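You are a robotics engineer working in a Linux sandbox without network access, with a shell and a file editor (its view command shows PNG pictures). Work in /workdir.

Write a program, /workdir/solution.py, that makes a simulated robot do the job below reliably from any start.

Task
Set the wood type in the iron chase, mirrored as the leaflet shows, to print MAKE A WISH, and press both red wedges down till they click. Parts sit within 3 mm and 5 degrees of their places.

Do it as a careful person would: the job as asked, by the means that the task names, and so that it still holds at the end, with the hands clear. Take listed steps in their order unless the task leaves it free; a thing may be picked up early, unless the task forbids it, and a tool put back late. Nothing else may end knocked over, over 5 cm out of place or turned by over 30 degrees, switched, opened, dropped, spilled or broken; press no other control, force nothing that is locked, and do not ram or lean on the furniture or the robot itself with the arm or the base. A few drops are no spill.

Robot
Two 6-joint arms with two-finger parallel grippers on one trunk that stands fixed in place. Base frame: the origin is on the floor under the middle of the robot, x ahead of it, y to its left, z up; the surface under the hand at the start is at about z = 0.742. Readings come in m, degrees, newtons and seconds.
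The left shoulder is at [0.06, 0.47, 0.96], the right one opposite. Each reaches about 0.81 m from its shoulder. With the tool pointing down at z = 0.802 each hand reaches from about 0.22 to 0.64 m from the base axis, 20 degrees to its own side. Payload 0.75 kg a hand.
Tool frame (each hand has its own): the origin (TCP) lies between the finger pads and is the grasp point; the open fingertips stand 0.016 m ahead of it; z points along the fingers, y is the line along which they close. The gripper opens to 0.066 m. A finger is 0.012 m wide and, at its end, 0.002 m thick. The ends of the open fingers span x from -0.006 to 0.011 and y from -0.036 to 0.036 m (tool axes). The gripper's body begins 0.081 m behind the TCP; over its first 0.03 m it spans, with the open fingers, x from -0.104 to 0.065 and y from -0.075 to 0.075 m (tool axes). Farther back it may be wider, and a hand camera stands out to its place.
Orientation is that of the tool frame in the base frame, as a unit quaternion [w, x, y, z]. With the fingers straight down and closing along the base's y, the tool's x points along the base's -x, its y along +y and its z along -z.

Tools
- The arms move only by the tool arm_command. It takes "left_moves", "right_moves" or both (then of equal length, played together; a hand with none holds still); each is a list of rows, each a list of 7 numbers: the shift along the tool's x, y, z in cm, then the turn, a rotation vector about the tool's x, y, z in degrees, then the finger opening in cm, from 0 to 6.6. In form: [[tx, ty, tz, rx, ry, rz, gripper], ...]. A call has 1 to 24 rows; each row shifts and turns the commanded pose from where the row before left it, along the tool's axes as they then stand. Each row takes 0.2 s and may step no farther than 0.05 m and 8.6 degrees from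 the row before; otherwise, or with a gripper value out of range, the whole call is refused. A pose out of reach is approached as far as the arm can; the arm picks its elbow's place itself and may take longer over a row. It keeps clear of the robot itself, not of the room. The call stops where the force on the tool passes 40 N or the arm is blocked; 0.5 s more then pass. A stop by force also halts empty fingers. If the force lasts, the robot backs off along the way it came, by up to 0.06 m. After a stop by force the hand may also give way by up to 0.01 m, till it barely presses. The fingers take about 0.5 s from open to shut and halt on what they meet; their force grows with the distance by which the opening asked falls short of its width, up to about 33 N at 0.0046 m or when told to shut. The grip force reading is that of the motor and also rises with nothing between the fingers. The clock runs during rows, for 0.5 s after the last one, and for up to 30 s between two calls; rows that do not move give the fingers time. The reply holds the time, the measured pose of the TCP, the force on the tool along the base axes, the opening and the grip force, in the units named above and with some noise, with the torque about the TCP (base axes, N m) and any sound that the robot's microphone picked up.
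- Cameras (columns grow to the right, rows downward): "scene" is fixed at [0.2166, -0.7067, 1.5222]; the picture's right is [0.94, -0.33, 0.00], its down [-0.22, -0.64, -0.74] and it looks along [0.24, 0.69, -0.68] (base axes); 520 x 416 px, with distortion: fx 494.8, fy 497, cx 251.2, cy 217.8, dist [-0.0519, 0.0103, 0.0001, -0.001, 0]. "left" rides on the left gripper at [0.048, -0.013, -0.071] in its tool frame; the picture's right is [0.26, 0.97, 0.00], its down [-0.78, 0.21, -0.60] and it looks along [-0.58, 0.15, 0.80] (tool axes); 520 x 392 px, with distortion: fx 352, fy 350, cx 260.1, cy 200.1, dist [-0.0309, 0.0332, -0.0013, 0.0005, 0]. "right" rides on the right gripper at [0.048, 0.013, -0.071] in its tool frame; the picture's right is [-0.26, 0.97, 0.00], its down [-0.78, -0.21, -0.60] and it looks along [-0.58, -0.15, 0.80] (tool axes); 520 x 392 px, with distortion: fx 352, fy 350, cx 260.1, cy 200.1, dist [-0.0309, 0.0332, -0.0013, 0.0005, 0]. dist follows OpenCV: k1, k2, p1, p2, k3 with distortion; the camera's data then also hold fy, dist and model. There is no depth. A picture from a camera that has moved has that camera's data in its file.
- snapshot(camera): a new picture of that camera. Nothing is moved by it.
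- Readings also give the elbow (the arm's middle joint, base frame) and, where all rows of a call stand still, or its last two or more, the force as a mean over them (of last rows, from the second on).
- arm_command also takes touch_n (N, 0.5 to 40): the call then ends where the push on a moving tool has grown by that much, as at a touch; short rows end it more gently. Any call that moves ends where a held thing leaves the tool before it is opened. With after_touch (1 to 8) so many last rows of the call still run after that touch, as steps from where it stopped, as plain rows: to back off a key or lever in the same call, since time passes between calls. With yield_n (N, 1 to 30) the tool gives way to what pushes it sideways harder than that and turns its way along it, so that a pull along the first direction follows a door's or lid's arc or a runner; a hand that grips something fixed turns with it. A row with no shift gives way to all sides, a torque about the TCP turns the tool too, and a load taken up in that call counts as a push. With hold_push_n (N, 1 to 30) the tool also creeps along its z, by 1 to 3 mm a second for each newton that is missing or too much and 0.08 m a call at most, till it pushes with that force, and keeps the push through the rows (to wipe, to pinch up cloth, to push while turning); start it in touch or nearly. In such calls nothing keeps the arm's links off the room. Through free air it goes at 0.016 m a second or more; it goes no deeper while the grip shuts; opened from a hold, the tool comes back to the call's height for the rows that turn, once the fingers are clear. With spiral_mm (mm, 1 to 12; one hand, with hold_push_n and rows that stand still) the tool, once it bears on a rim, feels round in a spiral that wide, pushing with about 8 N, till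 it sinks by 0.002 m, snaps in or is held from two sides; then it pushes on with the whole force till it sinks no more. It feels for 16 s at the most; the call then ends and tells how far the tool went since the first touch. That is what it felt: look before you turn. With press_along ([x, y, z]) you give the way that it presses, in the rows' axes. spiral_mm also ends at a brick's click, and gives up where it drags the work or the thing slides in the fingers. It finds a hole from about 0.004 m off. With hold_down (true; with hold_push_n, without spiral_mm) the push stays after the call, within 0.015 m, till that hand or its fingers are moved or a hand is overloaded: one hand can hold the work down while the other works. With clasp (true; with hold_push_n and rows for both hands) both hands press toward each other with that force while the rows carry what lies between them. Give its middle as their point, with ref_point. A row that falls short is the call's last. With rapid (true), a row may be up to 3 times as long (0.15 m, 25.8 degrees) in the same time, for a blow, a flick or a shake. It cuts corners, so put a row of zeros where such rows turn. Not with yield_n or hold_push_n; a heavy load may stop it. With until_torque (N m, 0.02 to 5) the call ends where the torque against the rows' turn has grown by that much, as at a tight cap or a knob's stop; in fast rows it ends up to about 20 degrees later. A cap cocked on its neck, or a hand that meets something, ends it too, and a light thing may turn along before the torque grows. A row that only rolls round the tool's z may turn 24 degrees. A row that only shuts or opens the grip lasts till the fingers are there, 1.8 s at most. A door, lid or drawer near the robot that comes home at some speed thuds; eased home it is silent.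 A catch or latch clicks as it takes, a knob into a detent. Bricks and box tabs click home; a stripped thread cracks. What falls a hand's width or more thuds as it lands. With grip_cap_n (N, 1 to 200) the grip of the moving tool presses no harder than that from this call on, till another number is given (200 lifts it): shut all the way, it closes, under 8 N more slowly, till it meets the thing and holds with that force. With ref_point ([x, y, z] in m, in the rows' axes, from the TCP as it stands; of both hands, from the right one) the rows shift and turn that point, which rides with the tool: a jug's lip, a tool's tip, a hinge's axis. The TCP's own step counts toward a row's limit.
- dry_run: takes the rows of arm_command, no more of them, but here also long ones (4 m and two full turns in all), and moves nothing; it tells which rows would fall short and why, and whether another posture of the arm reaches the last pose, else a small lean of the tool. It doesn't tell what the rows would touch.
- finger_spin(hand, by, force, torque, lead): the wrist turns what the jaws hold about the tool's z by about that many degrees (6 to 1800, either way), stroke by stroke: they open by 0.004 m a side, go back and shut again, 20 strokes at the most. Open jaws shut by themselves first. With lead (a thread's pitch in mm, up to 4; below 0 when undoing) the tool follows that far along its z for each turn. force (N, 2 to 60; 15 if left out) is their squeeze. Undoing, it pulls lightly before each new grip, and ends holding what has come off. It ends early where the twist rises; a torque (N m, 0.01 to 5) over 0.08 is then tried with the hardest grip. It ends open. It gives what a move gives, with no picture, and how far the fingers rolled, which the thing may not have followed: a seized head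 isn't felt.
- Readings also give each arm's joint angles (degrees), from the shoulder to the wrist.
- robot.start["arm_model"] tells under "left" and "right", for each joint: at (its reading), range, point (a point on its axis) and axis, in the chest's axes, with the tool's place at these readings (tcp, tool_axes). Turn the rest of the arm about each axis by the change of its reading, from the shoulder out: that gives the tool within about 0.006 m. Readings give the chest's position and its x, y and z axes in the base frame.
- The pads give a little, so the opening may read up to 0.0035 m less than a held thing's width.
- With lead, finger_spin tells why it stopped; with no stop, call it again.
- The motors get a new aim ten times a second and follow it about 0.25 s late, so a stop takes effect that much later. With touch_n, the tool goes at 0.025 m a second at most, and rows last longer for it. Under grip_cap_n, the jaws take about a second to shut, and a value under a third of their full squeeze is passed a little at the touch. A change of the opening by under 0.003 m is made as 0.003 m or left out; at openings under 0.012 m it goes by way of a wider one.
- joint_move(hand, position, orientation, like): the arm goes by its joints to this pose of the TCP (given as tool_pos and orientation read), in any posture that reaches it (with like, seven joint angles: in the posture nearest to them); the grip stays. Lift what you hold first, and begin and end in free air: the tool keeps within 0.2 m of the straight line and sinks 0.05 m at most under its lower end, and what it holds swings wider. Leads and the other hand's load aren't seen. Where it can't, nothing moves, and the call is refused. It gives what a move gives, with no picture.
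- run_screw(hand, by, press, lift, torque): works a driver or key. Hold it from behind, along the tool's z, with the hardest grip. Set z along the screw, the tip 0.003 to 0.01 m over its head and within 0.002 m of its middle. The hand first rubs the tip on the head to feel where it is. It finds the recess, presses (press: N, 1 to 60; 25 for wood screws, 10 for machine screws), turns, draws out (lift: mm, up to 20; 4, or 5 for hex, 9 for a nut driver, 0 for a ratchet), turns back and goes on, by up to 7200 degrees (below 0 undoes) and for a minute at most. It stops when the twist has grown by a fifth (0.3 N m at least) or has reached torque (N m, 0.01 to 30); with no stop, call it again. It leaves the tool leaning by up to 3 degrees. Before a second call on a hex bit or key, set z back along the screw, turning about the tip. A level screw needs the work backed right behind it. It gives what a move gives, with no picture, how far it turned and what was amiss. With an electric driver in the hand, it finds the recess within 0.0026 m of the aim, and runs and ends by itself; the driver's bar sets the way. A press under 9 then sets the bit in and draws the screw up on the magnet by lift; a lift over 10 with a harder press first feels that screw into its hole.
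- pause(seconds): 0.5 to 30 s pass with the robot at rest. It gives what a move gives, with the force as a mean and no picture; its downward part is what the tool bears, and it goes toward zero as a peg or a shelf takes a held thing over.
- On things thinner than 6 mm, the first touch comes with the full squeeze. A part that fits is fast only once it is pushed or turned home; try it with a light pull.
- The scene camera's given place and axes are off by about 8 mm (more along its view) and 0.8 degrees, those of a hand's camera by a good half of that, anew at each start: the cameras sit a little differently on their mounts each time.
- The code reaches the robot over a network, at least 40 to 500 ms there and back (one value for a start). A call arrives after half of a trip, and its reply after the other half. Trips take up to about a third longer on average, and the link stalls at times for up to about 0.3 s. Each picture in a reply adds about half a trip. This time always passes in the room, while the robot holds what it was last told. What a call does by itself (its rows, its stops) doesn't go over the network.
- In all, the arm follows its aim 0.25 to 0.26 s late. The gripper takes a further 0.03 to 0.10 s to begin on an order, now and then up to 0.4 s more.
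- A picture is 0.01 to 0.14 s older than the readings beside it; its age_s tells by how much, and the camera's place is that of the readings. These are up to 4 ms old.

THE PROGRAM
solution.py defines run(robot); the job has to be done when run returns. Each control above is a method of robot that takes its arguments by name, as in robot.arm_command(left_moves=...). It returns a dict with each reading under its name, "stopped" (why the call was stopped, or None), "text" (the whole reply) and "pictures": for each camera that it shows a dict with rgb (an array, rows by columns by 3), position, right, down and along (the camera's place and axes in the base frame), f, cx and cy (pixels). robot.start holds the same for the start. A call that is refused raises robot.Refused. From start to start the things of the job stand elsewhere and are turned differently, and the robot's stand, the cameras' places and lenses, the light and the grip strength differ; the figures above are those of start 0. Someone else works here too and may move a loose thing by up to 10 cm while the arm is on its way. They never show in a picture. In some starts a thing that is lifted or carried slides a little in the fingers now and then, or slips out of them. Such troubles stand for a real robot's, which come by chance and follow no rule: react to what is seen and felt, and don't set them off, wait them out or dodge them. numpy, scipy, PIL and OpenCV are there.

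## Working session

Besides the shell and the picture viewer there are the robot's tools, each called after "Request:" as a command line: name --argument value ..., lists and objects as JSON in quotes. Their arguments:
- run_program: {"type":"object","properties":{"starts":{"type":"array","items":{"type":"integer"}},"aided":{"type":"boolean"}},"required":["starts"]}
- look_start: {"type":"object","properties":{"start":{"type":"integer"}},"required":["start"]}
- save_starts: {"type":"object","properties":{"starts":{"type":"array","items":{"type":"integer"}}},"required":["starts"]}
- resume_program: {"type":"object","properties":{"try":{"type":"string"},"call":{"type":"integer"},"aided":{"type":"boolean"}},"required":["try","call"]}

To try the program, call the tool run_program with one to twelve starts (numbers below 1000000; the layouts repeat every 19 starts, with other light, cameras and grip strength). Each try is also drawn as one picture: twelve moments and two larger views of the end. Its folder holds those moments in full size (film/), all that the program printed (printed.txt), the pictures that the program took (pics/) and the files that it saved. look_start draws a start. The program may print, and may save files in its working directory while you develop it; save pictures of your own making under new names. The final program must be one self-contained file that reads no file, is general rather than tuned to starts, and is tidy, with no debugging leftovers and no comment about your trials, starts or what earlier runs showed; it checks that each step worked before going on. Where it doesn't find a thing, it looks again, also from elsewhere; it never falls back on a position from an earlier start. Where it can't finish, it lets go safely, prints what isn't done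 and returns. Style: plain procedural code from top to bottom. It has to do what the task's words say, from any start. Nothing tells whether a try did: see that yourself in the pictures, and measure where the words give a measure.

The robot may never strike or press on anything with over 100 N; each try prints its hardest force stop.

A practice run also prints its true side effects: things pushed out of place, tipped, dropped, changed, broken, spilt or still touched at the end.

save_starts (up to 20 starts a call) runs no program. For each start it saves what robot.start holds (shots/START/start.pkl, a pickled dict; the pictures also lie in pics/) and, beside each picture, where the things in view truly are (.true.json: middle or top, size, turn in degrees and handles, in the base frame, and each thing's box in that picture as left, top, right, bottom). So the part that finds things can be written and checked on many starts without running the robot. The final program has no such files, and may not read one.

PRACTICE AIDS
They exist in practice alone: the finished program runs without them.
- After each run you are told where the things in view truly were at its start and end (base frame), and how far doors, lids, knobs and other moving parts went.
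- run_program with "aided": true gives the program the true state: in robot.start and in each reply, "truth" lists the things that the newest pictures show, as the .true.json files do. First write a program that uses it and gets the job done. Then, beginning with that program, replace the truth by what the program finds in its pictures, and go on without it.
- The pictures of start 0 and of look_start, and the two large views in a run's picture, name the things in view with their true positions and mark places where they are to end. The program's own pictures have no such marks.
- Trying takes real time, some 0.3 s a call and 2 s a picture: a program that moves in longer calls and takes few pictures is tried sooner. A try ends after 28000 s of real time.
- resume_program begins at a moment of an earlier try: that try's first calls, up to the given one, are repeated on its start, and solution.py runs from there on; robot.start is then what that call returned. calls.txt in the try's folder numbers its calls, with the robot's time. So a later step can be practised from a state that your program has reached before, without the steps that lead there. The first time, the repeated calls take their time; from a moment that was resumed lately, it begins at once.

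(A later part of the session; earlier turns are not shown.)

```bash
cd /workdir && ls -la . src runs && cat src/10_geometry.py src/20_arms.py
```

```text
.:
total 156
drwxr-xr-x  9 agent agent  4096 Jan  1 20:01 .
drwxr-xr-x 22 root  root   4096 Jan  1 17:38 ..
drwxr-xr-x  2 agent agent  4096 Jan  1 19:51 __pycache__
-rw-r--r--  1 agent agent  1633 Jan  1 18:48 base.py
-rwxr-xr-x  1 agent agent   111 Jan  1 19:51 build.sh
-rw-r--r--  1 agent agent  1354 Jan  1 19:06 dev.py
-rw-r--r--  1 agent agent  2819 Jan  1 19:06 exp1.py
-rw-r--r--  1 agent agent  1376 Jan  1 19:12 exp2.py
-rw-r--r--  1 agent agent  2021 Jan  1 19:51 exp3.py
-rw-r--r--  1 agent agent  3102 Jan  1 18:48 grid.py
-rw-r--r--  1 agent agent   654 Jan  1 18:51 k1.py
-rw-r--r--  1 agent agent  1770 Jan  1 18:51 k2.py
-rw-r--r--  1 agent agent  2087 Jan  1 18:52 k3.py
-rw-r--r--  1 agent agent   783 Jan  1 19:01 k4.py
-rw-r--r--  1 agent agent   896 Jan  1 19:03 k5.py
-rw-r--r--  1 agent agent   551 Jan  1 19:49 layouts.py
-rw-r--r--  1 agent agent  1476 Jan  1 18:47 lib.py
-rw-r--r--  1 agent agent     0 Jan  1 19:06 log.txt
-rw-r--r--  1 agent agent   749 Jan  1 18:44 mont.py
-rw-r--r--  1 agent agent  3984 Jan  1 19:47 off.py
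drwxr-xr-x  2 agent agent  4096 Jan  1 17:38 pics
drwxr-xr-x 17 agent agent  4096 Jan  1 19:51 runs
drwxr-xr-x 21 agent agent  4096 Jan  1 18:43 shots
-rw-r--r--  1 agent agent 34295 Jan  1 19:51 solution.py
drwxr-xr-x  2 agent agent  4096 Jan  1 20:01 src
drwxr-xr-x  3 agent agent  4096 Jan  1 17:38 start0
-rw-r--r--  1 agent agent  1040 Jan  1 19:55 t.py
-rw-r--r--  1 agent agent   949 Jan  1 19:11 t1.py
-rw-r--r--  1 agent agent   732 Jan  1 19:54 t2.py
-rw-r--r--  1 agent agent  3324 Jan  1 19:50 tour.py
-rw-r--r--  1 agent agent  1604 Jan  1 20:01 tplan.py
drwxr-xr-x  2 agent agent  4096 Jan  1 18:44 v

runs:
total 68
drwxr-xr-x 17 agent agent 4096 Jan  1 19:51 .
drwxr-xr-x  9 agent agent 4096 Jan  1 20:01 ..
drwxr-xr-x  3 agent agent 4096 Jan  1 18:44 002_start7
drwxr-xr-x  4 agent agent 4096 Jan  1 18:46 003_start0
drwxr-xr-x  4 agent agent 4096 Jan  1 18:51 004_start0
drwxr-xr-x  4 agent agent 4096 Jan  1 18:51 004_start7
drwxr-xr-x  4 agent agent 4096 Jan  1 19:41 005_start0
drwxr-xr-x  4 agent agent 4096 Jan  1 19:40 005_start4
drwxr-xr-x  4 agent agent 4096 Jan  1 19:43 005_start7
drwxr-xr-x  4 agent agent 4096 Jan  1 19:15 006_start0
drwxr-xr-x  4 agent agent 4096 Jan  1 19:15 006_start9
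drwxr-xr-x  4 agent agent 4096 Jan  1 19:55 007_start0
drwxr-xr-x  4 agent agent 4096 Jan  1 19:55 007_start12
drwxr-xr-x  4 agent agent 4096 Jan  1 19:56 007_start15
drwxr-xr-x  4 agent agent 4096 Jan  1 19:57 007_start16
drwxr-xr-x  4 agent agent 4096 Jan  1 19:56 007_start5
drwxr-xr-x  4 agent agent 4096 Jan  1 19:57 007_start9

src:
total 64
drwxr-xr-x 2 agent agent 4096 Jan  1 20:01 .
drwxr-xr-x 9 agent agent 4096 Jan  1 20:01 ..
-rw-r--r-- 1 agent agent 2377 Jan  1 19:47 10_geometry.py
-rw-r--r-- 1 agent agent 8729 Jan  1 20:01 20_arms.py
-rw-r--r-- 1 agent agent 7085 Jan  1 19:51 30_camera.py
-rw-r--r-- 1 agent agent 5440 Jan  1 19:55 40_shapes.py
-rw-r--r-- 1 agent agent 7951 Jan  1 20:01 50_seeing.py
-rw-r--r-- 1 agent agent 3637 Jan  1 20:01 55_finding.py
-rw-r--r-- 1 agent agent 9534 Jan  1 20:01 60_planning.py
import functools

import cv2
import numpy as np
from scipy.spatial.transform import Rotation

MM = 0.001
MAT = 0.742                     # height of the cutting mat
UP = np.array([0.0, 0.0, 1.0])
DOWN = np.diag([-1.0, 1.0, -1.0, 1.0])


class Trouble(Exception):
    """A step did not work out."""


# ---------------------------------------------------------------- poses

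def shift(x, y, z):
    pose = np.eye(4)
    pose[:3, 3] = x, y, z
    return pose


def turn(axis, degrees):
    """Turns about x, y or z; degrees may be an array."""
    angle = np.radians(degrees)
    i, j = {'x': (1, 2), 'y': (2, 0), 'z': (0, 1)}[axis]
    pose = np.tile(np.eye(4), np.shape(angle) + (1, 1))
    pose[..., i, i] = pose[..., j, j] = np.cos(angle)
    pose[..., j, i] = np.sin(angle)
    pose[..., i, j] = -np.sin(angle)
    return pose


def inverse(pose):
    out = np.array(pose)
    out[..., :3, :3] = np.swapaxes(pose[..., :3, :3], -1, -2)
    out[..., :3, 3] = -np.einsum('...ij,...j->...i', out[..., :3, :3], pose[..., :3, 3])
    return out


def apply(pose, points):
    return points @ np.swapaxes(pose[..., :3, :3], -1, -2) + pose[..., None, :3, 3]


def twist(v):
    """The pose with shift v[:3] and rotation vector v[3:]."""
    pose = shift(*v[:3])
    pose[:3, :3] = cv2.Rodrigues(np.array(v[3:], float))[0]
    return pose


def nudge(pose, v):
    """Shifts a pose by v[:3] and turns it about its own origin by v[3:], along the outer axes."""
    out = twist(v)
    out[:3, :3] = out[:3, :3] @ pose[:3, :3]
    out[:3, 3] += pose[:3, 3]
    return out


def change(start, end):
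    """The nudge that takes start to end."""
    spin = Rotation.from_matrix(end[:3, :3] @ start[:3, :3].T).as_rotvec()
    return np.r_[end[:3, 3] - start[:3, 3], spin]


def apart(a, b):
    """Distance and angle (degrees) between two poses."""
    v = change(a, b)
    return np.linalg.norm(v[:3]), np.degrees(np.linalg.norm(v[3:]))


def lifted(pose, height):
    return shift(0, 0, height) @ pose


def heading(pose):
    return np.degrees(np.arctan2(pose[1, 0], pose[0, 0]))


def hand_pose(position, yaw, pitch=0.0, roll=0.0):
    """Fingers down; a positive pitch raises the camera."""
    return shift(*position) @ turn('z', yaw) @ DOWN @ turn('y', pitch) @ turn('x', roll)


def spread(metres, degrees):
    return np.r_[np.ones(3) * metres, np.radians(np.ones(3) * degrees)]


# ---------------------------------------------------------------- arm model

# Joints: waist, shoulder (from upright), elbow (from straight), forearm roll, wrist pitch, wrist roll.
JOINT_LOW = np.array([-170.0, -20.0, 17.0, -100.0, 14.0, -168.0])
JOINT_HIGH = np.array([170.0, 77.0, 150.0, 100.0, 121.0, 168.0])
# A joint rests short of its aim (degrees): it sags and rubs with the hand's lever about it (per m).
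SAG = np.array([0, 2.28, 1.54, 0, 2.2, 0])
FRICTION = np.array([0.13, 0, 0, 0.18, 0.17, 0.18])
LOAD_FRICTION = np.array([0, 1.57, 1.34, 0, 0, 0])
MOTORS = [0, 1, 3, 4, 5, 6]                                 # their places in the readings
OPEN = 0.066
FINGERTIP = 0.016                                           # ahead of the TCP


def forward(arm, q):
    upper, fore, hand = arm['links']
    return (shift(*arm['shoulder']) @ turn('z', q[0]) @ turn('y', q[1]) @ shift(0, 0, upper)
            @ turn('y', q[2]) @ shift(0, 0, fore) @ turn('z', q[3]) @ turn('y', q[4])
            @ turn('z', q[5]) @ shift(0, 0, hand))


def backward(arm, pose):
    """Joint angles for one or many tool poses; the elbow is straight where a pose is too far."""
    upper, fore, hand = arm['links']
    wrist = pose[..., :3, 3] - hand * pose[..., :3, 2] - arm['shoulder']
    out = np.hypot(wrist[..., 0], wrist[..., 1])
    bend = np.arccos(np.clip((out ** 2 + wrist[..., 2] ** 2 - upper ** 2 - fore ** 2) / (2 * upper * fore), -1, 1))
    lean = np.arctan2(out, wrist[..., 2]) - np.arctan2(fore * np.sin(bend), upper + fore * np.cos(bend))
    waist = np.arctan2(wrist[..., 1], wrist[..., 0])
    r = turn('y', -np.degrees(lean + bend)) @ turn('z', -np.degrees(waist)) @ pose
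    return np.degrees(np.stack([waist, lean, bend, np.arctan2(r[..., 1, 2], r[..., 0, 2]),
                                np.arccos(np.clip(r[..., 2, 2], -1, 1)),
                                np.arctan2(r[..., 2, 1], -r[..., 2, 0])], -1))


def tool_at(arm, q):
    """Where the tool truly is at these joint readings."""
    return arm['base'] @ forward(arm, q + arm['offsets'])


def joints_for(arm, pose):
    return backward(arm, inverse(arm['base']) @ pose) - arm['offsets']


def margin(arm, pose):
    """Degrees left to the nearest joint limit; below zero the pose is out of reach."""
    q = joints_for(arm, pose)
    return np.minimum(q - JOINT_LOW, JOINT_HIGH - q).min(-1)


def read_pose(reply, side):
    w, x, y, z = reply[side + '_orientation']
    pose = shift(*reply[side + '_tool_pos'])
    pose[:3, :3] = Rotation.from_quat([x, y, z, w]).as_matrix()
    return pose


def frame(axes, position):
    pose = shift(*position)
    u, _, v = np.linalg.svd(np.transpose(axes))
    pose[:3, :3] = u @ v
    return pose


def camera_reading(picture):
    return frame([picture['right'], picture['down'], picture['along']], picture['position'])


def joint_axes(arm, q):
    """The six joints' axes, and the tool's motion for a turn of each (per radian)."""
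    pose = forward(arm, q)
    motion = np.transpose([change(pose, forward(arm, q + 1e-3 * e)) for e in np.eye(6)]) / np.radians(1e-3)
    return motion[3:].T, motion


def make_arm(robot, side):
    model = robot.start['arm_model'][side]
    chest = np.array(robot.start['chest position'])
    points = np.array([model['point'][1], model['point'][3], model['point'][5], model['tcp']]) + chest
    start = frame(model['tool_axes'], points[3])
    arm = {'robot': robot, 'side': side, 'shoulder': points[0],
           'links': np.linalg.norm(np.diff(points, axis=0), axis=1), 'base': np.eye(4), 'offsets': np.zeros(6),
           'given mount': inverse(start) @ camera_reading(robot.start['pictures'][side]),
           'aim': None, 'opening': OPEN, 'width': OPEN,
           'heard': ''}
    arm['mount'] = arm['given mount']
    arm['q'] = backward(arm, start)
    arm['signs'] = np.sign((joint_axes(arm, arm['q'])[0] * np.array(model['axis'])[MOTORS]).sum(1))
    arm['zeros'] = arm['q'] - arm['signs'] * np.array(model['at'])[MOTORS]
    return arm


# ---------------------------------------------------------------- moving

def tool(arm):
    return tool_at(arm, arm['q'])


def take_reading(arm, reply):
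    """Merges the rounded joint angles with the finer reading of the tool's place."""
    q = arm['signs'] * np.array(reply[arm['side'] + '_joint angles'])[MOTORS] + arm['zeros']
    weights = 1 / spread(0.07 * MM, 0.07)
    system = np.r_[joint_axes(arm, q)[1] * weights[:, None], np.eye(6) / np.radians(0.035)]
    misfit = np.r_[change(forward(arm, q), read_pose(reply, arm['side'])) * weights, np.zeros(6)]
    arm['q'] = q + np.degrees(np.linalg.lstsq(system, misfit, rcond=None)[0])
    arm['width'] = reply[arm['side'] + '_gripper_width']
    arm['heard'] += reply['text']


def aim_for(arm, q, ways=0):
    """The aim that brings the joints to rest at q when they come these ways (-1, 0 or 1)."""
    axes, motion = joint_axes(arm, q)
    lever = motion[2] - np.cross(axes, 0.12 * forward(arm, q)[:3, 2])[:, 2]
    return q + SAG * lever + ways * (FRICTION + LOAD_FRICTION * np.abs(lever))


def renew_aim(arm):
    """Rows are relative, so after a stop the robot is first given a pose that is known."""
    aim = forward(arm, aim_for(arm, arm['q']))
    orientation = np.roll(Rotation.from_matrix(aim[:3, :3]).as_quat(), 1)
    take_reading(arm, arm['robot'].joint_move(hand=arm['side'], position=aim[:3, 3].tolist(),
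                                              orientation=orientation.tolist()))
    arm['aim'] = aim


def play(arm, rows, **options):
    """Plays rows of shifts and turns with the present opening. False if the robot stopped on the way."""
    for first in range(0, len(rows), 24):
        moves = [[*map(float, row), arm['opening'] * 100] for row in rows[first:first + 24]]
        reply = arm['robot'].arm_command(**{arm['side'] + '_moves': moves}, **options)
        take_reading(arm, reply)
        if reply['stopped']:
            arm['aim'] = None
            return False
    return True


def send(arm, aims, still=1):
    """Plays a list of joint aims."""
    if arm['aim'] is None:
        renew_aim(arm)
    rows = []
    for q in aims:
        goal = forward(arm, q)
        distance, angle = apart(arm['aim'], goal)
        pieces = int(max(distance / 0.049, angle / 8.5)) + 1
        step = change(arm['aim'], goal) / pieces
        for _ in range(pieces):
            axes = arm['aim'][:3, :3]
            rows.append([*(step[:3] @ axes * 100), *np.degrees(step[3:] @ axes)])
            arm['aim'] = nudge(arm['aim'], step)
    return play(arm, rows + [np.zeros(6)] * still)


def joint_path(arm, goals, pace):
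    """Joint angles, one set a row, along straight lines through the goals."""
    fine, lengths, q0 = [arm['q']], [0.0], arm['q']
    for goal in goals:
        q1 = joints_for(arm, goal)
        p0, p1 = tool_at(arm, q0)[:3, 3], goal[:3, 3]
        count = int(max(np.linalg.norm(p1 - p0) / 0.02, np.abs(q1 - q0).max() / 6)) + 2
        for t in np.arange(1, count + 1) / count:
            pose = tool_at(arm, q0 + t * (q1 - q0))
            pose[:3, 3] = p0 + t * (p1 - p0)
            q = joints_for(arm, pose)
            q[2] = max(q[2], JOINT_LOW[2] - 5)
            q[5] = (q[5] - fine[-1][5] + 180) % 360 - 180 + fine[-1][5]
            distance, angle = apart(forward(arm, fine[-1]), forward(arm, q))
            lengths.append(lengths[-1] + max(distance / pace, angle / 8.0) + 1e-6)
            fine.append(q)
        q0 = q1
    total = lengths[-1]
    speeds = np.ones(int(np.ceil(total)) + (total > 0.6))
    speeds[[0, -1]] = 0.5
    marks = np.cumsum(speeds) / speeds.sum() * total
    return np.transpose([np.interp(marks, lengths, column) for column in np.transpose(fine)])


def move(arm, *goals, pace=0.04, still=1):
    """Moves through the goals, aiming each joint ahead by its lag."""
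    reached, ways, aims = arm['q'].copy(), np.zeros(6), []
    for q in joint_path(arm, goals, pace):
        moving = np.abs(q - reached) > 0.04
        ways[moving] = np.sign(q - reached)[moving]
        reached[moving] = q[moving]
        aims.append(aim_for(arm, q, ways))
    return send(arm, aims, still)


def settle(arm, goal, tolerance, tries=3):
    """Corrects until the tool is within the tolerance (x, y, z) of the goal, or nearly."""
    for _ in range(tries):
        miss = change(tool(arm), goal)
        if np.linalg.norm(miss[:3] / tolerance) < 1 and np.linalg.norm(miss[3:]) < np.radians(0.8):
            break
        if not move(arm, nudge(goal, 0.15 * np.clip(miss, -0.003, 0.003))):
            return False
    return apart(tool(arm), goal)[0] < 3.5 * MM


def set_opening(arm, opening):
    arm['opening'] = float(np.clip(opening, 0, OPEN))
    return play(arm, [np.zeros(6)] * 2)
```

```bash
cd /workdir && cat src/30_camera.py src/40_shapes.py
```

```text
# ---------------------------------------------------------------- pictures

def project(view, points):
    """Pixels of points that are given in the camera's axes."""
    depth = np.maximum(points[..., 2], 0.005)
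    x, y = points[..., 0] / depth, points[..., 1] / depth
    k1, k2, p1, p2, k3 = view['dist']
    r = np.minimum(x * x + y * y, 1.5)
    radial = 1 + r * (k1 + r * (k2 + r * k3))
    return np.stack([view['f'] * (x * radial + 2 * p1 * x * y + p2 * (r + 2 * x * x)) + view['cx'],
                     view['fy'] * (y * radial + p1 * (r + 2 * y * y) + 2 * p2 * x * y) + view['cy']], -1)


def pixels_of(view, points):
    return project(view, apply(inverse(view['pose']), points))


def rays(view, pixels):
    lens = np.array([[view['f'], 0, view['cx']], [0, view['fy'], view['cy']], [0, 0, 1]])
    flat = cv2.undistortPoints(np.array(pixels, float).reshape(-1, 1, 2), lens, np.array(view['dist'], float))
    return np.c_[flat.reshape(-1, 2), np.ones(len(flat))]


def on_level(camera, directions, height):
    along = directions @ camera[:3, :3].T
    return camera[:3, 3] + along * ((height - camera[2, 3]) / np.minimum(along[:, 2], -1e-3))[:, None]


def place_view(arm, view):
    view['tool'] = tool_at(arm, view['q'])
    view['pose'] = view['tool'] @ arm['mount']


def look(arm):
    """A new picture from the arm's camera, with the camera's true pose."""
    view = dict(arm['robot'].snapshot(camera=arm['side'])['pictures'][arm['side']])
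    view.update(q=arm['q'], width=arm['width'], side=arm['side'])
    keep('view', {k: x for k, x in view.items() if k != 'rgb'})
    place_view(arm, view)
    return view


# ---------------------------------------------------------------- calibration on the mat's grid

GRID, FINE_GRID = 0.05, 0.01


def grid_pixels(view):
    """Points on the thin bright lines of the green mat: pixels, normals and strengths."""
    smooth = cv2.medianBlur(view['rgb'], 9).astype(np.float32)
    green = (smooth[..., 1] > 1.17 * smooth[..., 0]) & (smooth[..., 1] > smooth[..., 2]) & (smooth[..., 1] > 40)
    green = cv2.erode(green.astype(np.uint8), np.ones((9, 9)), borderValue=0) > 0
    bright = cv2.GaussianBlur(np.log(view['rgb'].sum(2, dtype=np.float32) + 20), (0, 0), 1.3)
    gy, gx = np.gradient(bright)
    gxy, gxx = np.gradient(gx)
    gyy = np.gradient(gy, axis=0)
    mean, split = (gxx + gyy) / 2, np.hypot((gxx - gyy) / 2, gxy)
    across = 0.5 * np.arctan2(2 * gxy, gxx - gyy) + np.pi / 2
    nx, ny, strength = np.cos(across), np.sin(across), split - mean
    step = (gx * nx + gy * ny) / np.maximum(strength, 1e-9)
    ridge = (green & (strength > 0.003) & (mean + split > -0.3 * strength)
             & (np.maximum(np.abs(step * nx), np.abs(step * ny)) < 0.55))
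    rows, columns = np.nonzero(ridge)
    normals = np.c_[nx[ridge], ny[ridge]]
    return np.c_[columns, rows] + step[ridge, None] * normals, normals, strength[ridge]


def least_squares(residuals, size, weigh, rounds):
    """Reweighted Gauss-Newton from zero: the solution, its residuals, weights and Jacobian."""
    x = np.zeros(size)
    for _ in range(rounds):
        r = residuals(x)
        jacobian = np.stack([(residuals(x + 1e-6 * e) - r) / 1e-6 for e in np.eye(size)], 1)
        w = weigh(r)
        x = x - np.linalg.lstsq(jacobian * np.sqrt(w)[:, None], r * np.sqrt(w), rcond=None)[0]
    return x, residuals(x), w, jacobian


def pose_on_grid(view):
    """The camera's pose that the grid shows (up to whole squares) and its covariance, or None."""
    pixels, normals, strength = grid_pixels(view)
    if len(pixels) < 500:
        return None
    camera = view['pose']
    ray, ray_along, ray_across = (rays(view, pixels + d) for d in (0, normals[:, ::-1] * [-1, 1], normals))
    spots = on_level(camera, ray, MAT)
    run = np.abs(on_level(camera, ray_along, MAT) - spots)
    keep = (run[:, :2].min(1) < 0.27 * run.max(1)) & (np.linalg.norm(spots - camera[:3, 3], axis=1) < 0.5)
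    keep &= np.arange(len(keep)) % (keep.sum() // 4000 + 1) == 0
    ray, ray_along, ray_across, strength = ray[keep], ray_along[keep], ray_across[keep], strength[keep]
    axis = np.argmin(run[keep, :2], 1)
    if min((axis == 0).sum(), (axis == 1).sum()) < 150:
        return None
    every = np.arange(len(axis))

    def coordinate(pose, directions=ray):
        return on_level(pose, directions, MAT)[every, axis]

    planes = np.cross(ray, ray_along)
    planes /= np.linalg.norm(planes, axis=1)[:, None]
    spin = least_squares(lambda v: (planes @ nudge(camera, np.r_[0, 0, 0, v])[:3, :3].T)[every, 1 - axis],
                         3, lambda r: strength / (1 + (r / 0.03) ** 2), 10)[0]
    camera = nudge(camera, np.r_[0, 0, 0, spin])
    heights = np.arange(-25, 26) * MM
    phases = np.array([[(strength ** 2 * np.exp(2j * np.pi * coordinate(lifted(camera, h)) / GRID))[axis == a].sum()
                        for a in (0, 1)] for h in heights])
    best = np.argmax(np.abs(phases).sum(1))
    camera = shift(*(-np.angle(phases[best]) * GRID / (2 * np.pi)), heights[best]) @ camera
    for period, slack, power in ((GRID, 6, 2), (GRID, 3, 2), (GRID, 1.5, 2), (FINE_GRID, 1, 1), (FINE_GRID, 0.5, 1)):
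        lines = np.round(coordinate(camera) / period) * period
        pixel = np.abs(coordinate(camera, ray_across) - coordinate(camera)) + 1e-5
        v, r, w, jacobian = least_squares(lambda v: (coordinate(nudge(camera, v)) - lines) / pixel, 6,
                                          lambda r: strength ** power / (1 + (r / slack) ** 2) ** 2, 6)
        camera = nudge(camera, v)
        if abs(camera[2, 3] - view['pose'][2, 3]) > 0.03 or apart(camera, view['pose'])[1] > 12:
            return None
    if np.average(np.abs(r) < 0.7, weights=strength) < 0.7:
        return None
    camera[:2, 3] -= np.round((camera[:2, 3] - view['pose'][:2, 3]) / GRID) * GRID
    information = jacobian.T @ (jacobian * w[:, None]) / w.sum() * len(r) / 10
    return camera, np.linalg.inv(information) + np.diag(spread(0.2 * MM, 0.04) ** 2)


CALIBRATION_SPREAD = np.r_[np.radians([1.5, 1.5, 1.5, 3.5, 3.5, 3.5]), 0.03, 0.03, 0.006,
                           np.radians([0.4, 0.4]), spread(0.005, 0.6)]


def set_calibration(arm, x):
    arm['offsets'] = np.degrees(x[:6])
    arm['base'] = shift(*arm['shoulder']) @ twist(np.r_[x[6:11], 0]) @ shift(*-arm['shoulder'])
    arm['mount'] = twist(x[11:]) @ arm['given mount']


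def calibrate(arm, sightings):
    """Fits the joints' zeros, the arm's foot and the camera's seat to poses seen on the grid."""
    def residuals(x):
        set_calibration(arm, x)
        errors = [weight @ change(tool_at(arm, q) @ arm['mount'], seen) for q, seen, weight in sightings]
        return np.concatenate(errors + [x / CALIBRATION_SPREAD])

    def weigh(r):
        misfit = (r[:6 * len(sightings)].reshape(-1, 6) ** 2).mean(1)
        return np.r_[np.repeat(1 / (1 + misfit / max(4, 3 * np.median(misfit))), 6), np.ones(len(CALIBRATION_SPREAD))]

    r = least_squares(residuals, len(CALIBRATION_SPREAD), weigh, 6)[1]
    return np.sqrt((r[:6 * len(sightings)].reshape(-1, 6) ** 2).mean(1))




# ---------------------------------------------------------------- shapes (mm)

def mirrored(half):
    return half + [(-x, y) for x, y in half[::-1] if x]


def doubled(half):
    return half + [(-x, -y) for x, y in half]


def ring(radii, middle):
    angles = np.arange(len(radii)) * 2 * np.pi / len(radii)
    return list(zip(-np.sin(angles) * radii, np.cos(angles) * radii + middle))


def rectangle(x, y, middle=0.0):
    return [(x / 2, middle - y / 2), (x / 2, middle + y / 2), (-x / 2, middle + y / 2), (-x / 2, middle - y / 2)]


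# Outlines run counter-clockwise, holes clockwise.
GLYPHS = {
    'M': [mirrored([(3, -15), (8.6, 2.8), (8.6, -15), (14.5, -15), (14.5, 15), (6.5, 15), (0, -5.5)])],
    'A': [mirrored([(4, -10), (5.6, -15), (11.5, -15), (3, 15)]), [(-2.7, -5), (0, 4.9), (2.7, -5)]],
    'K': [[(11, -15), (11, 15), (5, 15), (5, 0.7), (-4.1, 15), (-11, 15), (-2.9, 2), (-11, -15), (-4.3, -15),
           (1.4, -3.5), (5, -5.4), (5, -15)]],
    'E': [[(9, -15), (9, 15), (-9, 15), (-9, 9.5), (3, 9.5), (3, 3), (-5.1, 3), (-5.1, -2.4), (3, -2.4),
           (3, -9.5), (-9, -9.5), (-9, -15)]],
    'star': [ring(np.array([16.2, 6.7] * 5), -1.3)],
    'W': [mirrored([(0, 3.4), (4.1, -15), (10, -15), (16.5, 15), (10.5, 15), (6.7, -2.3), (2.7, 15)])],
    'I': [rectangle(6, 30)],
    'S': [doubled([(-4.6, 5.9), (-3.2, 8.8), (0, 9.3), (2.5, 8.8), (3.1, 6.2), (-8.8, -3.8), (-9.9, -7.8),
                   (-7.6, -11.7), (-3.5, -14.2), (0, -14.8), (3.9, -14.3), (7.4, -12.5), (9.5, -8.4)])],
    'H': [doubled([(4.5, -2.7), (4.5, -15), (10.5, -15), (10.5, 15), (4.5, 15), (4.5, 2.7)])],
    '!': [mirrored([(1.9, -5.4), (3.6, 15)]), ring(np.full(10, 3.6), -11.4)],
}
WIDTHS = {'M': 33, 'A': 27, 'K': 26, 'E': 22, 'spacer': 13, 'star': 36, 'W': 37, 'I': 12, 'S': 24, 'H': 25, '!': 14}
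SIZES = {kind: np.array([width, 34, 21]) * MM for kind, width in WIDTHS.items()}
SIZES.update(wedge=np.array([16, 33, 30]) * MM, chase=np.array([193.4, 120, 16]) * MM,
             tray=np.array([330, 210, 16]) * MM)
RELIEF = 2 * MM
TRAY_FLOOR = 10 * MM
WEDGE_PROFILE = mirrored([(5, -15), (8, -5), (8, 15)])
STRIPE = rectangle(180, 3.2, -58.4)
LIGHT, RED, NOT_GREEN = range(3)            # the layers of a picture


def sides(outline, height):
    """Start, end and outward normal of each side of an outline."""
    starts = np.c_[np.array(outline) * MM, np.full(len(outline), height)]
    ends = np.roll(starts, -1, 0)
    normals = np.cross(ends - starts, UP)
    return zip(starts, ends, normals / np.linalg.norm(normals, axis=1)[:, None])


def edge(start, end, darker, first, second, layer):
    """Points along an edge. It shows where both first and second face the camera."""
    length = np.linalg.norm(end - start)
    count = int(length / (1.5 * MM + length / 100)) + 1
    points = start + np.outer((np.arange(count) + 0.5) / count, end - start)
    return np.c_[points, np.tile(np.r_[darker, first, second, layer], (count, 1))]


def creases(outline, height):
    """The edges of a convex prism, once for each of the two faces that meet there."""
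    walls, lift = list(sides(outline, -height / 2)), UP * height
    for (start, end, normal), before in zip(walls, walls[-1:] + walls):
        for a, b, one, other in ((start, end, normal, -UP), (start + lift, end + lift, normal, UP),
                                 (start, start + lift, normal, before[2])):
            for face, neighbour in ((one, other), (other, one)):
                out = neighbour - face * (neighbour @ face)
                yield a, b, out / np.linalg.norm(out), face, neighbour


def turned(edges, pose):
    rows = np.array(edges)
    rows[:, :12] = (rows[:, :12].reshape(-1, 3) @ pose[:3, :3].T).reshape(-1, 12)
    return rows


@functools.cache
def edges_of(kind, up):
    """The edges that show on a thing whose axis `up` points upward."""
    x, y, z = SIZES[kind]
    if kind == 'wedge':
        rows = [edge(a, b, out, face, -other, RED) for a, b, out, face, other in creases(WEDGE_PROFILE, y)]
        return turned(np.concatenate(rows), turn('x', 90))
    body = creases(rectangle(x / MM, y / MM), z)
    if kind in WIDTHS:
        rows = [edge(a, b, out, face, face, LIGHT) for a, b, out, face, _ in body if face @ up > 0.9]
    else:
        rows = [edge(a, b, out, face, -other, NOT_GREEN) for a, b, out, face, other in body]
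    for outline in GLYPHS.get(kind, []):
        rows += [edge(a, b, -out, UP, out, LIGHT) for a, b, out in sides(outline, z / 2)]
        rows += [edge(a, b, -out, UP, -out, LIGHT) for a, b, out in sides(outline, z / 2 + RELIEF)]
    if kind == 'chase':
        rows += [edge(a, b, out, UP, UP, LIGHT) for a, b, out in sides(STRIPE, z / 2)]
    return np.concatenate(rows)


def top_axis(pose):
    """Which of a thing's own axes points upward."""
    k = np.argmax(np.abs(pose[2, :3]))
    return tuple(np.eye(3)[k] * np.sign(pose[2, k]))


def twins(kind):
    """The turns after which a thing looks the same."""
    axes = 'zxy' if kind == 'spacer' else 'z' if kind in ('H', 'I', 'S', 'wedge', 'tray') else ''
    return [np.eye(4)] + [turn(axis, 180) for axis in axes]


def finger_points(opening, sign, depths):
    """Corners of a finger's cross-sections, so far behind its tip, in the tool's axes."""
    return np.array([(x, sign * (opening / 2 + y), FINGERTIP - d) for d in depths
                     for x in (-2.5 * MM - 0.16 * d, 7.5 * MM + 0.25 * d) for y in (0, 1.5 * MM + 0.37 * d)])
```

```bash
cd /workdir && cat src/50_seeing.py src/55_finding.py
```

```text
# ---------------------------------------------------------------- finding things

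def layers_of(view):
    """Lightness, redness and lack of green; not a number where the fingers hide the room."""
    if 'layers' not in view:
        r, g, b = cv2.split(cv2.GaussianBlur(view['rgb'].astype(np.float32), (0, 0), 0.7))
        total = r + g + b + 60
        layers = cv2.merge([np.log(r + g + 50), 2 * (r - 1.5 * g) / total, 3 * ((r + b) / 2 - g) / total])
        hidden = np.zeros(r.shape, np.uint8)
        for sign in (-1, 1):
            root = [(x, sign * (view['width'] / 2 + y), z) for x in (-0.015, 0.01, 0.034)
                    for y in (0, 0.015, 0.03) for z in (-0.038, -0.05, -0.065)]
            for piece in (finger_points(view['width'], sign, (0, 0.02, 0.04, 0.056)), np.array(root)):
                pixels = np.clip(pixels_of(view, apply(view['tool'], piece)), -3000, 3000)
                cv2.fillConvexPoly(hidden, cv2.convexHull(pixels.astype(np.int32)), 1)
        layers[cv2.dilate(hidden, np.ones((11, 11))) > 0] = np.nan
        view['layers'] = layers
    return view['layers']


def sample(image, pixels):
    return cv2.remap(image, pixels.astype(np.float32), None, cv2.INTER_LINEAR, borderValue=(np.nan,) * 4)


def slopes_from_above(views, surface, layer):
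    """The edges that the views agree on, over a grid of points."""
    total, weight = np.zeros(surface.shape[:2] + (2,)), 0.15
    for view in views:
        local = apply(inverse(view['pose']), surface)
        flat = cv2.GaussianBlur(sample(layers_of(view), project(view, local))[..., layer], (3, 3), 0.7)
        slope = np.stack(np.gradient(flat)[::-1], -1)
        slope /= np.linalg.norm(slope, axis=-1, keepdims=True) + 0.04
        steep = (view['pose'][2, 3] - surface[..., 2:]) / np.linalg.norm(local, axis=-1, keepdims=True)
        seen = np.isfinite(slope.sum(-1, keepdims=True)) * (local[..., 2:] > 0.02) * np.clip(steep, 0, 1) ** 2
        total, weight = total + np.nan_to_num(slope) * seen, weight + seen
    return (total / weight).astype(np.float32)


def seen_from_above(kind, pose):
    edges = turned(edges_of(kind, top_axis(pose)), pose)
    return edges[(edges[:, 8] > 0.5) & (edges[:, 9:12] @ [0.11, 0.07, 1] > 0)]


def matches(slopes, step, kind, rest, count):
    """The best cells and headings for a thing's outline, seen from above."""
    edges = seen_from_above(kind, rest)
    edges = edges[edges[:, 12] == edges[0, 12]]
    half = int(np.hypot(edges[:, 0], edges[:, 1]).max() / step) + 2
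    best, angles = np.zeros(slopes.shape[:2], np.float32), np.zeros(slopes.shape[:2])
    padded = cv2.copyMakeBorder(slopes, half, half, half, half, cv2.BORDER_CONSTANT)
    span = 360 if kind in ('M', 'A', 'K', 'E', 'star', 'W', '!') and rest[2, 2] > 0.5 else 180
    for angle in np.arange(0, span, 90 / max(half, 17)):
        rows = turned(edges, turn('z', angle))
        template = np.zeros((2 * half + 1, 2 * half + 1, 2), np.float32)
        columns, lines = np.round(rows[:, :2].T / step).astype(int) + half
        np.add.at(template, (lines, columns), -rows[:, 3:5] / len(rows))
        score = cv2.matchTemplate(padded, template, cv2.TM_CCORR)
        angles[score > best] = angle
        best = np.maximum(best, score)
    peaks = np.argwhere((best == cv2.dilate(best, np.ones((half, half)))) & (best > 0.12))
    peaks = sorted(peaks, key=lambda p: -best[tuple(p)])[:count]
    return [(tuple(p), angles[tuple(p)]) for p in peaks]


ACROSS = np.arange(-12, 12.1, 0.5)          # pixels


def edge_contrast(view, edges, pose):
    """The edges in sight, their pixels and normals, how the layer drops across them and the redness beside."""
    toward = apply(inverse(pose), view['pose'][None, :3, 3]) - edges[:, :3]
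    toward /= np.linalg.norm(toward, axis=1)[:, None]
    edges = edges[((edges[:, 6:9] * toward).sum(1) > 0.05) & ((edges[:, 9:12] * toward).sum(1) > 0)]
    pixels, ahead, aside = (pixels_of(view, apply(pose, edges[:, :3] + d * 1e-4))
                            for d in (0, np.cross(edges[:, 3:6], edges[:, 6:9]), edges[:, 3:6]))
    normals = (ahead - pixels)[:, ::-1] * [-1, 1]
    normals *= (np.sign((normals * (aside - pixels)).sum(1)) / (np.linalg.norm(normals, axis=1) + 1e-12))[:, None]
    profiles = np.zeros((0, len(ACROSS), 3))
    if len(edges):
        profiles = sample(layers_of(view), pixels[:, None] + normals[:, None] * ACROSS[:, None])
    drop = -2 * np.gradient(profiles[np.arange(len(edges)), :, edges[:, 12].astype(int)], axis=1)
    seen = np.isfinite(drop[:, np.abs(ACROSS) <= 2].sum(1))
    redness = profiles[:, np.searchsorted(ACROSS, -1.5), RED]
    return edges[seen], pixels[seen], normals[seen], np.nan_to_num(drop[seen]), redness[seen]


def plainness(views, kind, pose):
    """The share of a block's upper face that is bare wood of one shade."""
    up = np.array(top_axis(pose))
    ticks = np.stack(np.meshgrid(*[np.linspace(-0.33, 0.33, 5)] * 3), -1).reshape(-1, 3)
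    points = apply(pose, np.unique(np.where(up != 0, up / 2, ticks), axis=0) * SIZES[kind])
    marks = []
    for view in views:
        layers = sample(layers_of(view), pixels_of(view, points)[None])[0]
        layers = layers[np.isfinite(layers[:, LIGHT])]
        if len(layers) > 10:
            even = layers[:, LIGHT] > np.percentile(layers[:, LIGHT], 85) - 0.15
            marks.append(np.mean(even & (np.abs(layers[:, RED] + 0.1) < 0.3)))
    return np.mean(marks) if marks else 0.0


def support(views, kind, pose):
    """How well the pictures bear out a pose on all its sides (0 to 1), and how many outlines' worth they show."""
    edges = edges_of(kind, top_axis(pose))
    low, high = (0.15, 3) if kind == 'wedge' else (-0.4, 0.2) if kind in WIDTHS else (-3, 3)
    sums, counts = np.zeros(6), np.zeros(6)
    for view in views:
        seen, _, _, drop, redness = edge_contrast(view, edges, pose)
        marks = np.clip(drop[:, np.abs(ACROSS) <= 0.5].mean(1), 0, None) * (redness > low) * (redness < high)
        marks /= drop[:, np.abs(ACROSS) <= 3].max(1, initial=0) + 0.02
        side = np.argmax(np.c_[seen[:, 3:6], -seen[:, 3:6]], 1)
        sums, counts = sums + np.bincount(side, marks, 6), counts + np.bincount(side, minlength=6)
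    whole = len(seen_from_above(kind, pose))
    mean = sums.sum() / max(counts.sum(), 0.6 * whole)
    worst = ((sums + 3 * mean) / (counts + 3)).min()
    bare = kind in WIDTHS and (kind == 'spacer' or pose[2, 2] < 0.7)
    return (0.7 * mean + 0.3 * worst) * (plainness(views, kind, pose) if bare else 1.0), counts.sum() / whole


def fit(views, kind, pose, freedom, windows=(4, 4, 3, 2, 1.5, 1.5)):
    """Moves a thing's edges onto those in the pictures. The columns of freedom are its likely nudges."""
    edges, x = edges_of(kind, top_axis(pose)), np.zeros(freedom.shape[1])
    for window in windows:
        now = nudge(pose, freedom @ x)
        nearby = np.array([nudge(pose, freedom @ (x + 1e-3 * e)) for e in np.eye(len(x))])
        system, wanted = [np.eye(len(x))], [-x]
        for view in views:
            seen, pixels, normals, drop, _ = edge_contrast(view, edges, now)
            pull = np.clip(drop, 0, None) ** 2 * np.exp(-0.5 * (ACROSS / window) ** 2)
            offset = pull @ ACROSS / (pull.sum(1) + 1e-9)
            strength = np.sqrt(pull.max(1, initial=0))
            weight = strength / (strength + 0.03) / np.sqrt(1 + (2 * offset / window) ** 2)
            motion = ((pixels_of(view, apply(nearby, seen[:, :3])) - pixels) * normals).sum(-1) / 1e-3
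            system.append(motion.T * weight[:, None])
            wanted.append(offset * weight)
        x = x + np.linalg.lstsq(np.concatenate(system), np.concatenate(wanted), rcond=None)[0]
    return nudge(pose, freedom @ x)


def on_ground(shift_mm, turn_degrees, rise_mm=0.0, tilt_degrees=0.0):
    return np.diag(np.r_[np.array([shift_mm, shift_mm, rise_mm]) * MM,
                         np.radians([tilt_degrees, tilt_degrees, turn_degrees])])


UPRIGHT = np.eye(4)
RESTS = [UPRIGHT, turn('y', 90), turn('x', 90), turn('x', 180), turn('y', -90), turn('x', -90)]


def half_height(kind, pose):
    """From a thing's middle down to its lowest corner."""
    face_down = kind in GLYPHS and pose[2, 2] < -0.9
    return np.abs(pose[2, :3]) @ SIZES[kind] / 2 + RELIEF * face_down


def corners(kind, pose, border=0.0):
    signs = np.array([(x, y, z) for x in (-1, 1) for y in (-1, 1) for z in (-1, 1)])
    return apply(pose, signs * (SIZES[kind] / 2 + border))


def inside(kind, pose, points, border=0.0):
    return (np.abs(apply(inverse(pose), points)) < SIZES[kind] / 2 + border).all(-1)


def ground_under(scene, places):
    """Height of the mat, or of the tray's floor, under these places."""
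    if 'tray' not in scene:
        return np.full(places.shape[:-1], MAT)
    return MAT + TRAY_FLOOR * inside('tray', scene['tray'], places, np.array([-4 * MM, -4 * MM, 1]))


def views_of(views, place, border=0):
    """The pictures that show a place from not too far."""
    def shows(view):
        x, y = pixels_of(view, place[None])[0]
        height, width = view['rgb'].shape[:2]
        return (border < x < width - border and border < y < height - border
                and 0.04 < apply(inverse(view['pose']), place[None])[0, 2] < 0.45)
    return [view for view in views if shows(view)]


def candidates(scene, views, shapes, low, high, count):
    """What the pictures suggest between two corners, for shapes given as (kind, rest); the best first."""
    found, slopes = [], {}
    for kind, rest in shapes:
        layer = int(edges_of(kind, top_axis(rest))[0, 12])
        step, half = 4 * MM if layer == NOT_GREEN else 1.4 * MM, half_height(kind, rest)
        x, y = np.meshgrid(*(np.arange(a, b, step) for a, b in zip(low, high)))
        surface = np.stack([x, y, np.full(x.shape, MAT)], -1)
        surface[..., 2] = ground_under(scene, surface) + 2 * half + MM * (layer == LIGHT)
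        if (layer, half) not in slopes:
            slopes[layer, half] = slopes_from_above(views, surface, layer)
        for cell, angle in matches(slopes[layer, half], step, kind, rest, count):
            place = np.r_[surface[cell][:2], ground_under(scene, surface[cell][None])[0] + half]
            near = views_of(views, place)
            for extra in {'wedge': (0, 90, 180, 270), 'chase': (0, 180)}.get(kind, (0,)):
                pose = fit(near, kind, shift(*place) @ turn('z', angle + extra) @ rest,
                           on_ground(4, 5, 0.7 * (layer != NOT_GREEN)))
                found.append({'kind': kind, 'pose': pose, 'support': support(near, kind, pose)[0]})
    return sorted(found, key=lambda part: -part['support'])


def overlap(one, other):
    def reaches(a, b):
        points = apply(a['pose'], np.r_[np.eye(3), -np.eye(3), [[0, 0, 0]]] * SIZES[a['kind']] * 0.35)
        return inside(b['kind'], b['pose'], points).any()
    return reaches(one, other) or reaches(other, one)


def convincing(part):
    return part['support'] > (0.25 if part['kind'] == 'wedge' else 0.45)


USUAL_SHAPES = [(kind, UPRIGHT) for kind in WIDTHS] + [('wedge', RESTS[1])]


def recognise(scene, views, low, high, shapes=USUAL_SHAPES, count=3):
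    """The parts between two corners: each place goes to the shape that explains it best."""
    parts = []
    for part in filter(convincing, candidates(scene, views, shapes, low, high, count)):
        on_chase = inside('chase', scene['chase'], part['pose'][None, :3, 3], np.array([0, 0, 1]))[0]
        if not on_chase and not any(overlap(part, other) for other in parts):
            parts.append(part)
    return parts
```

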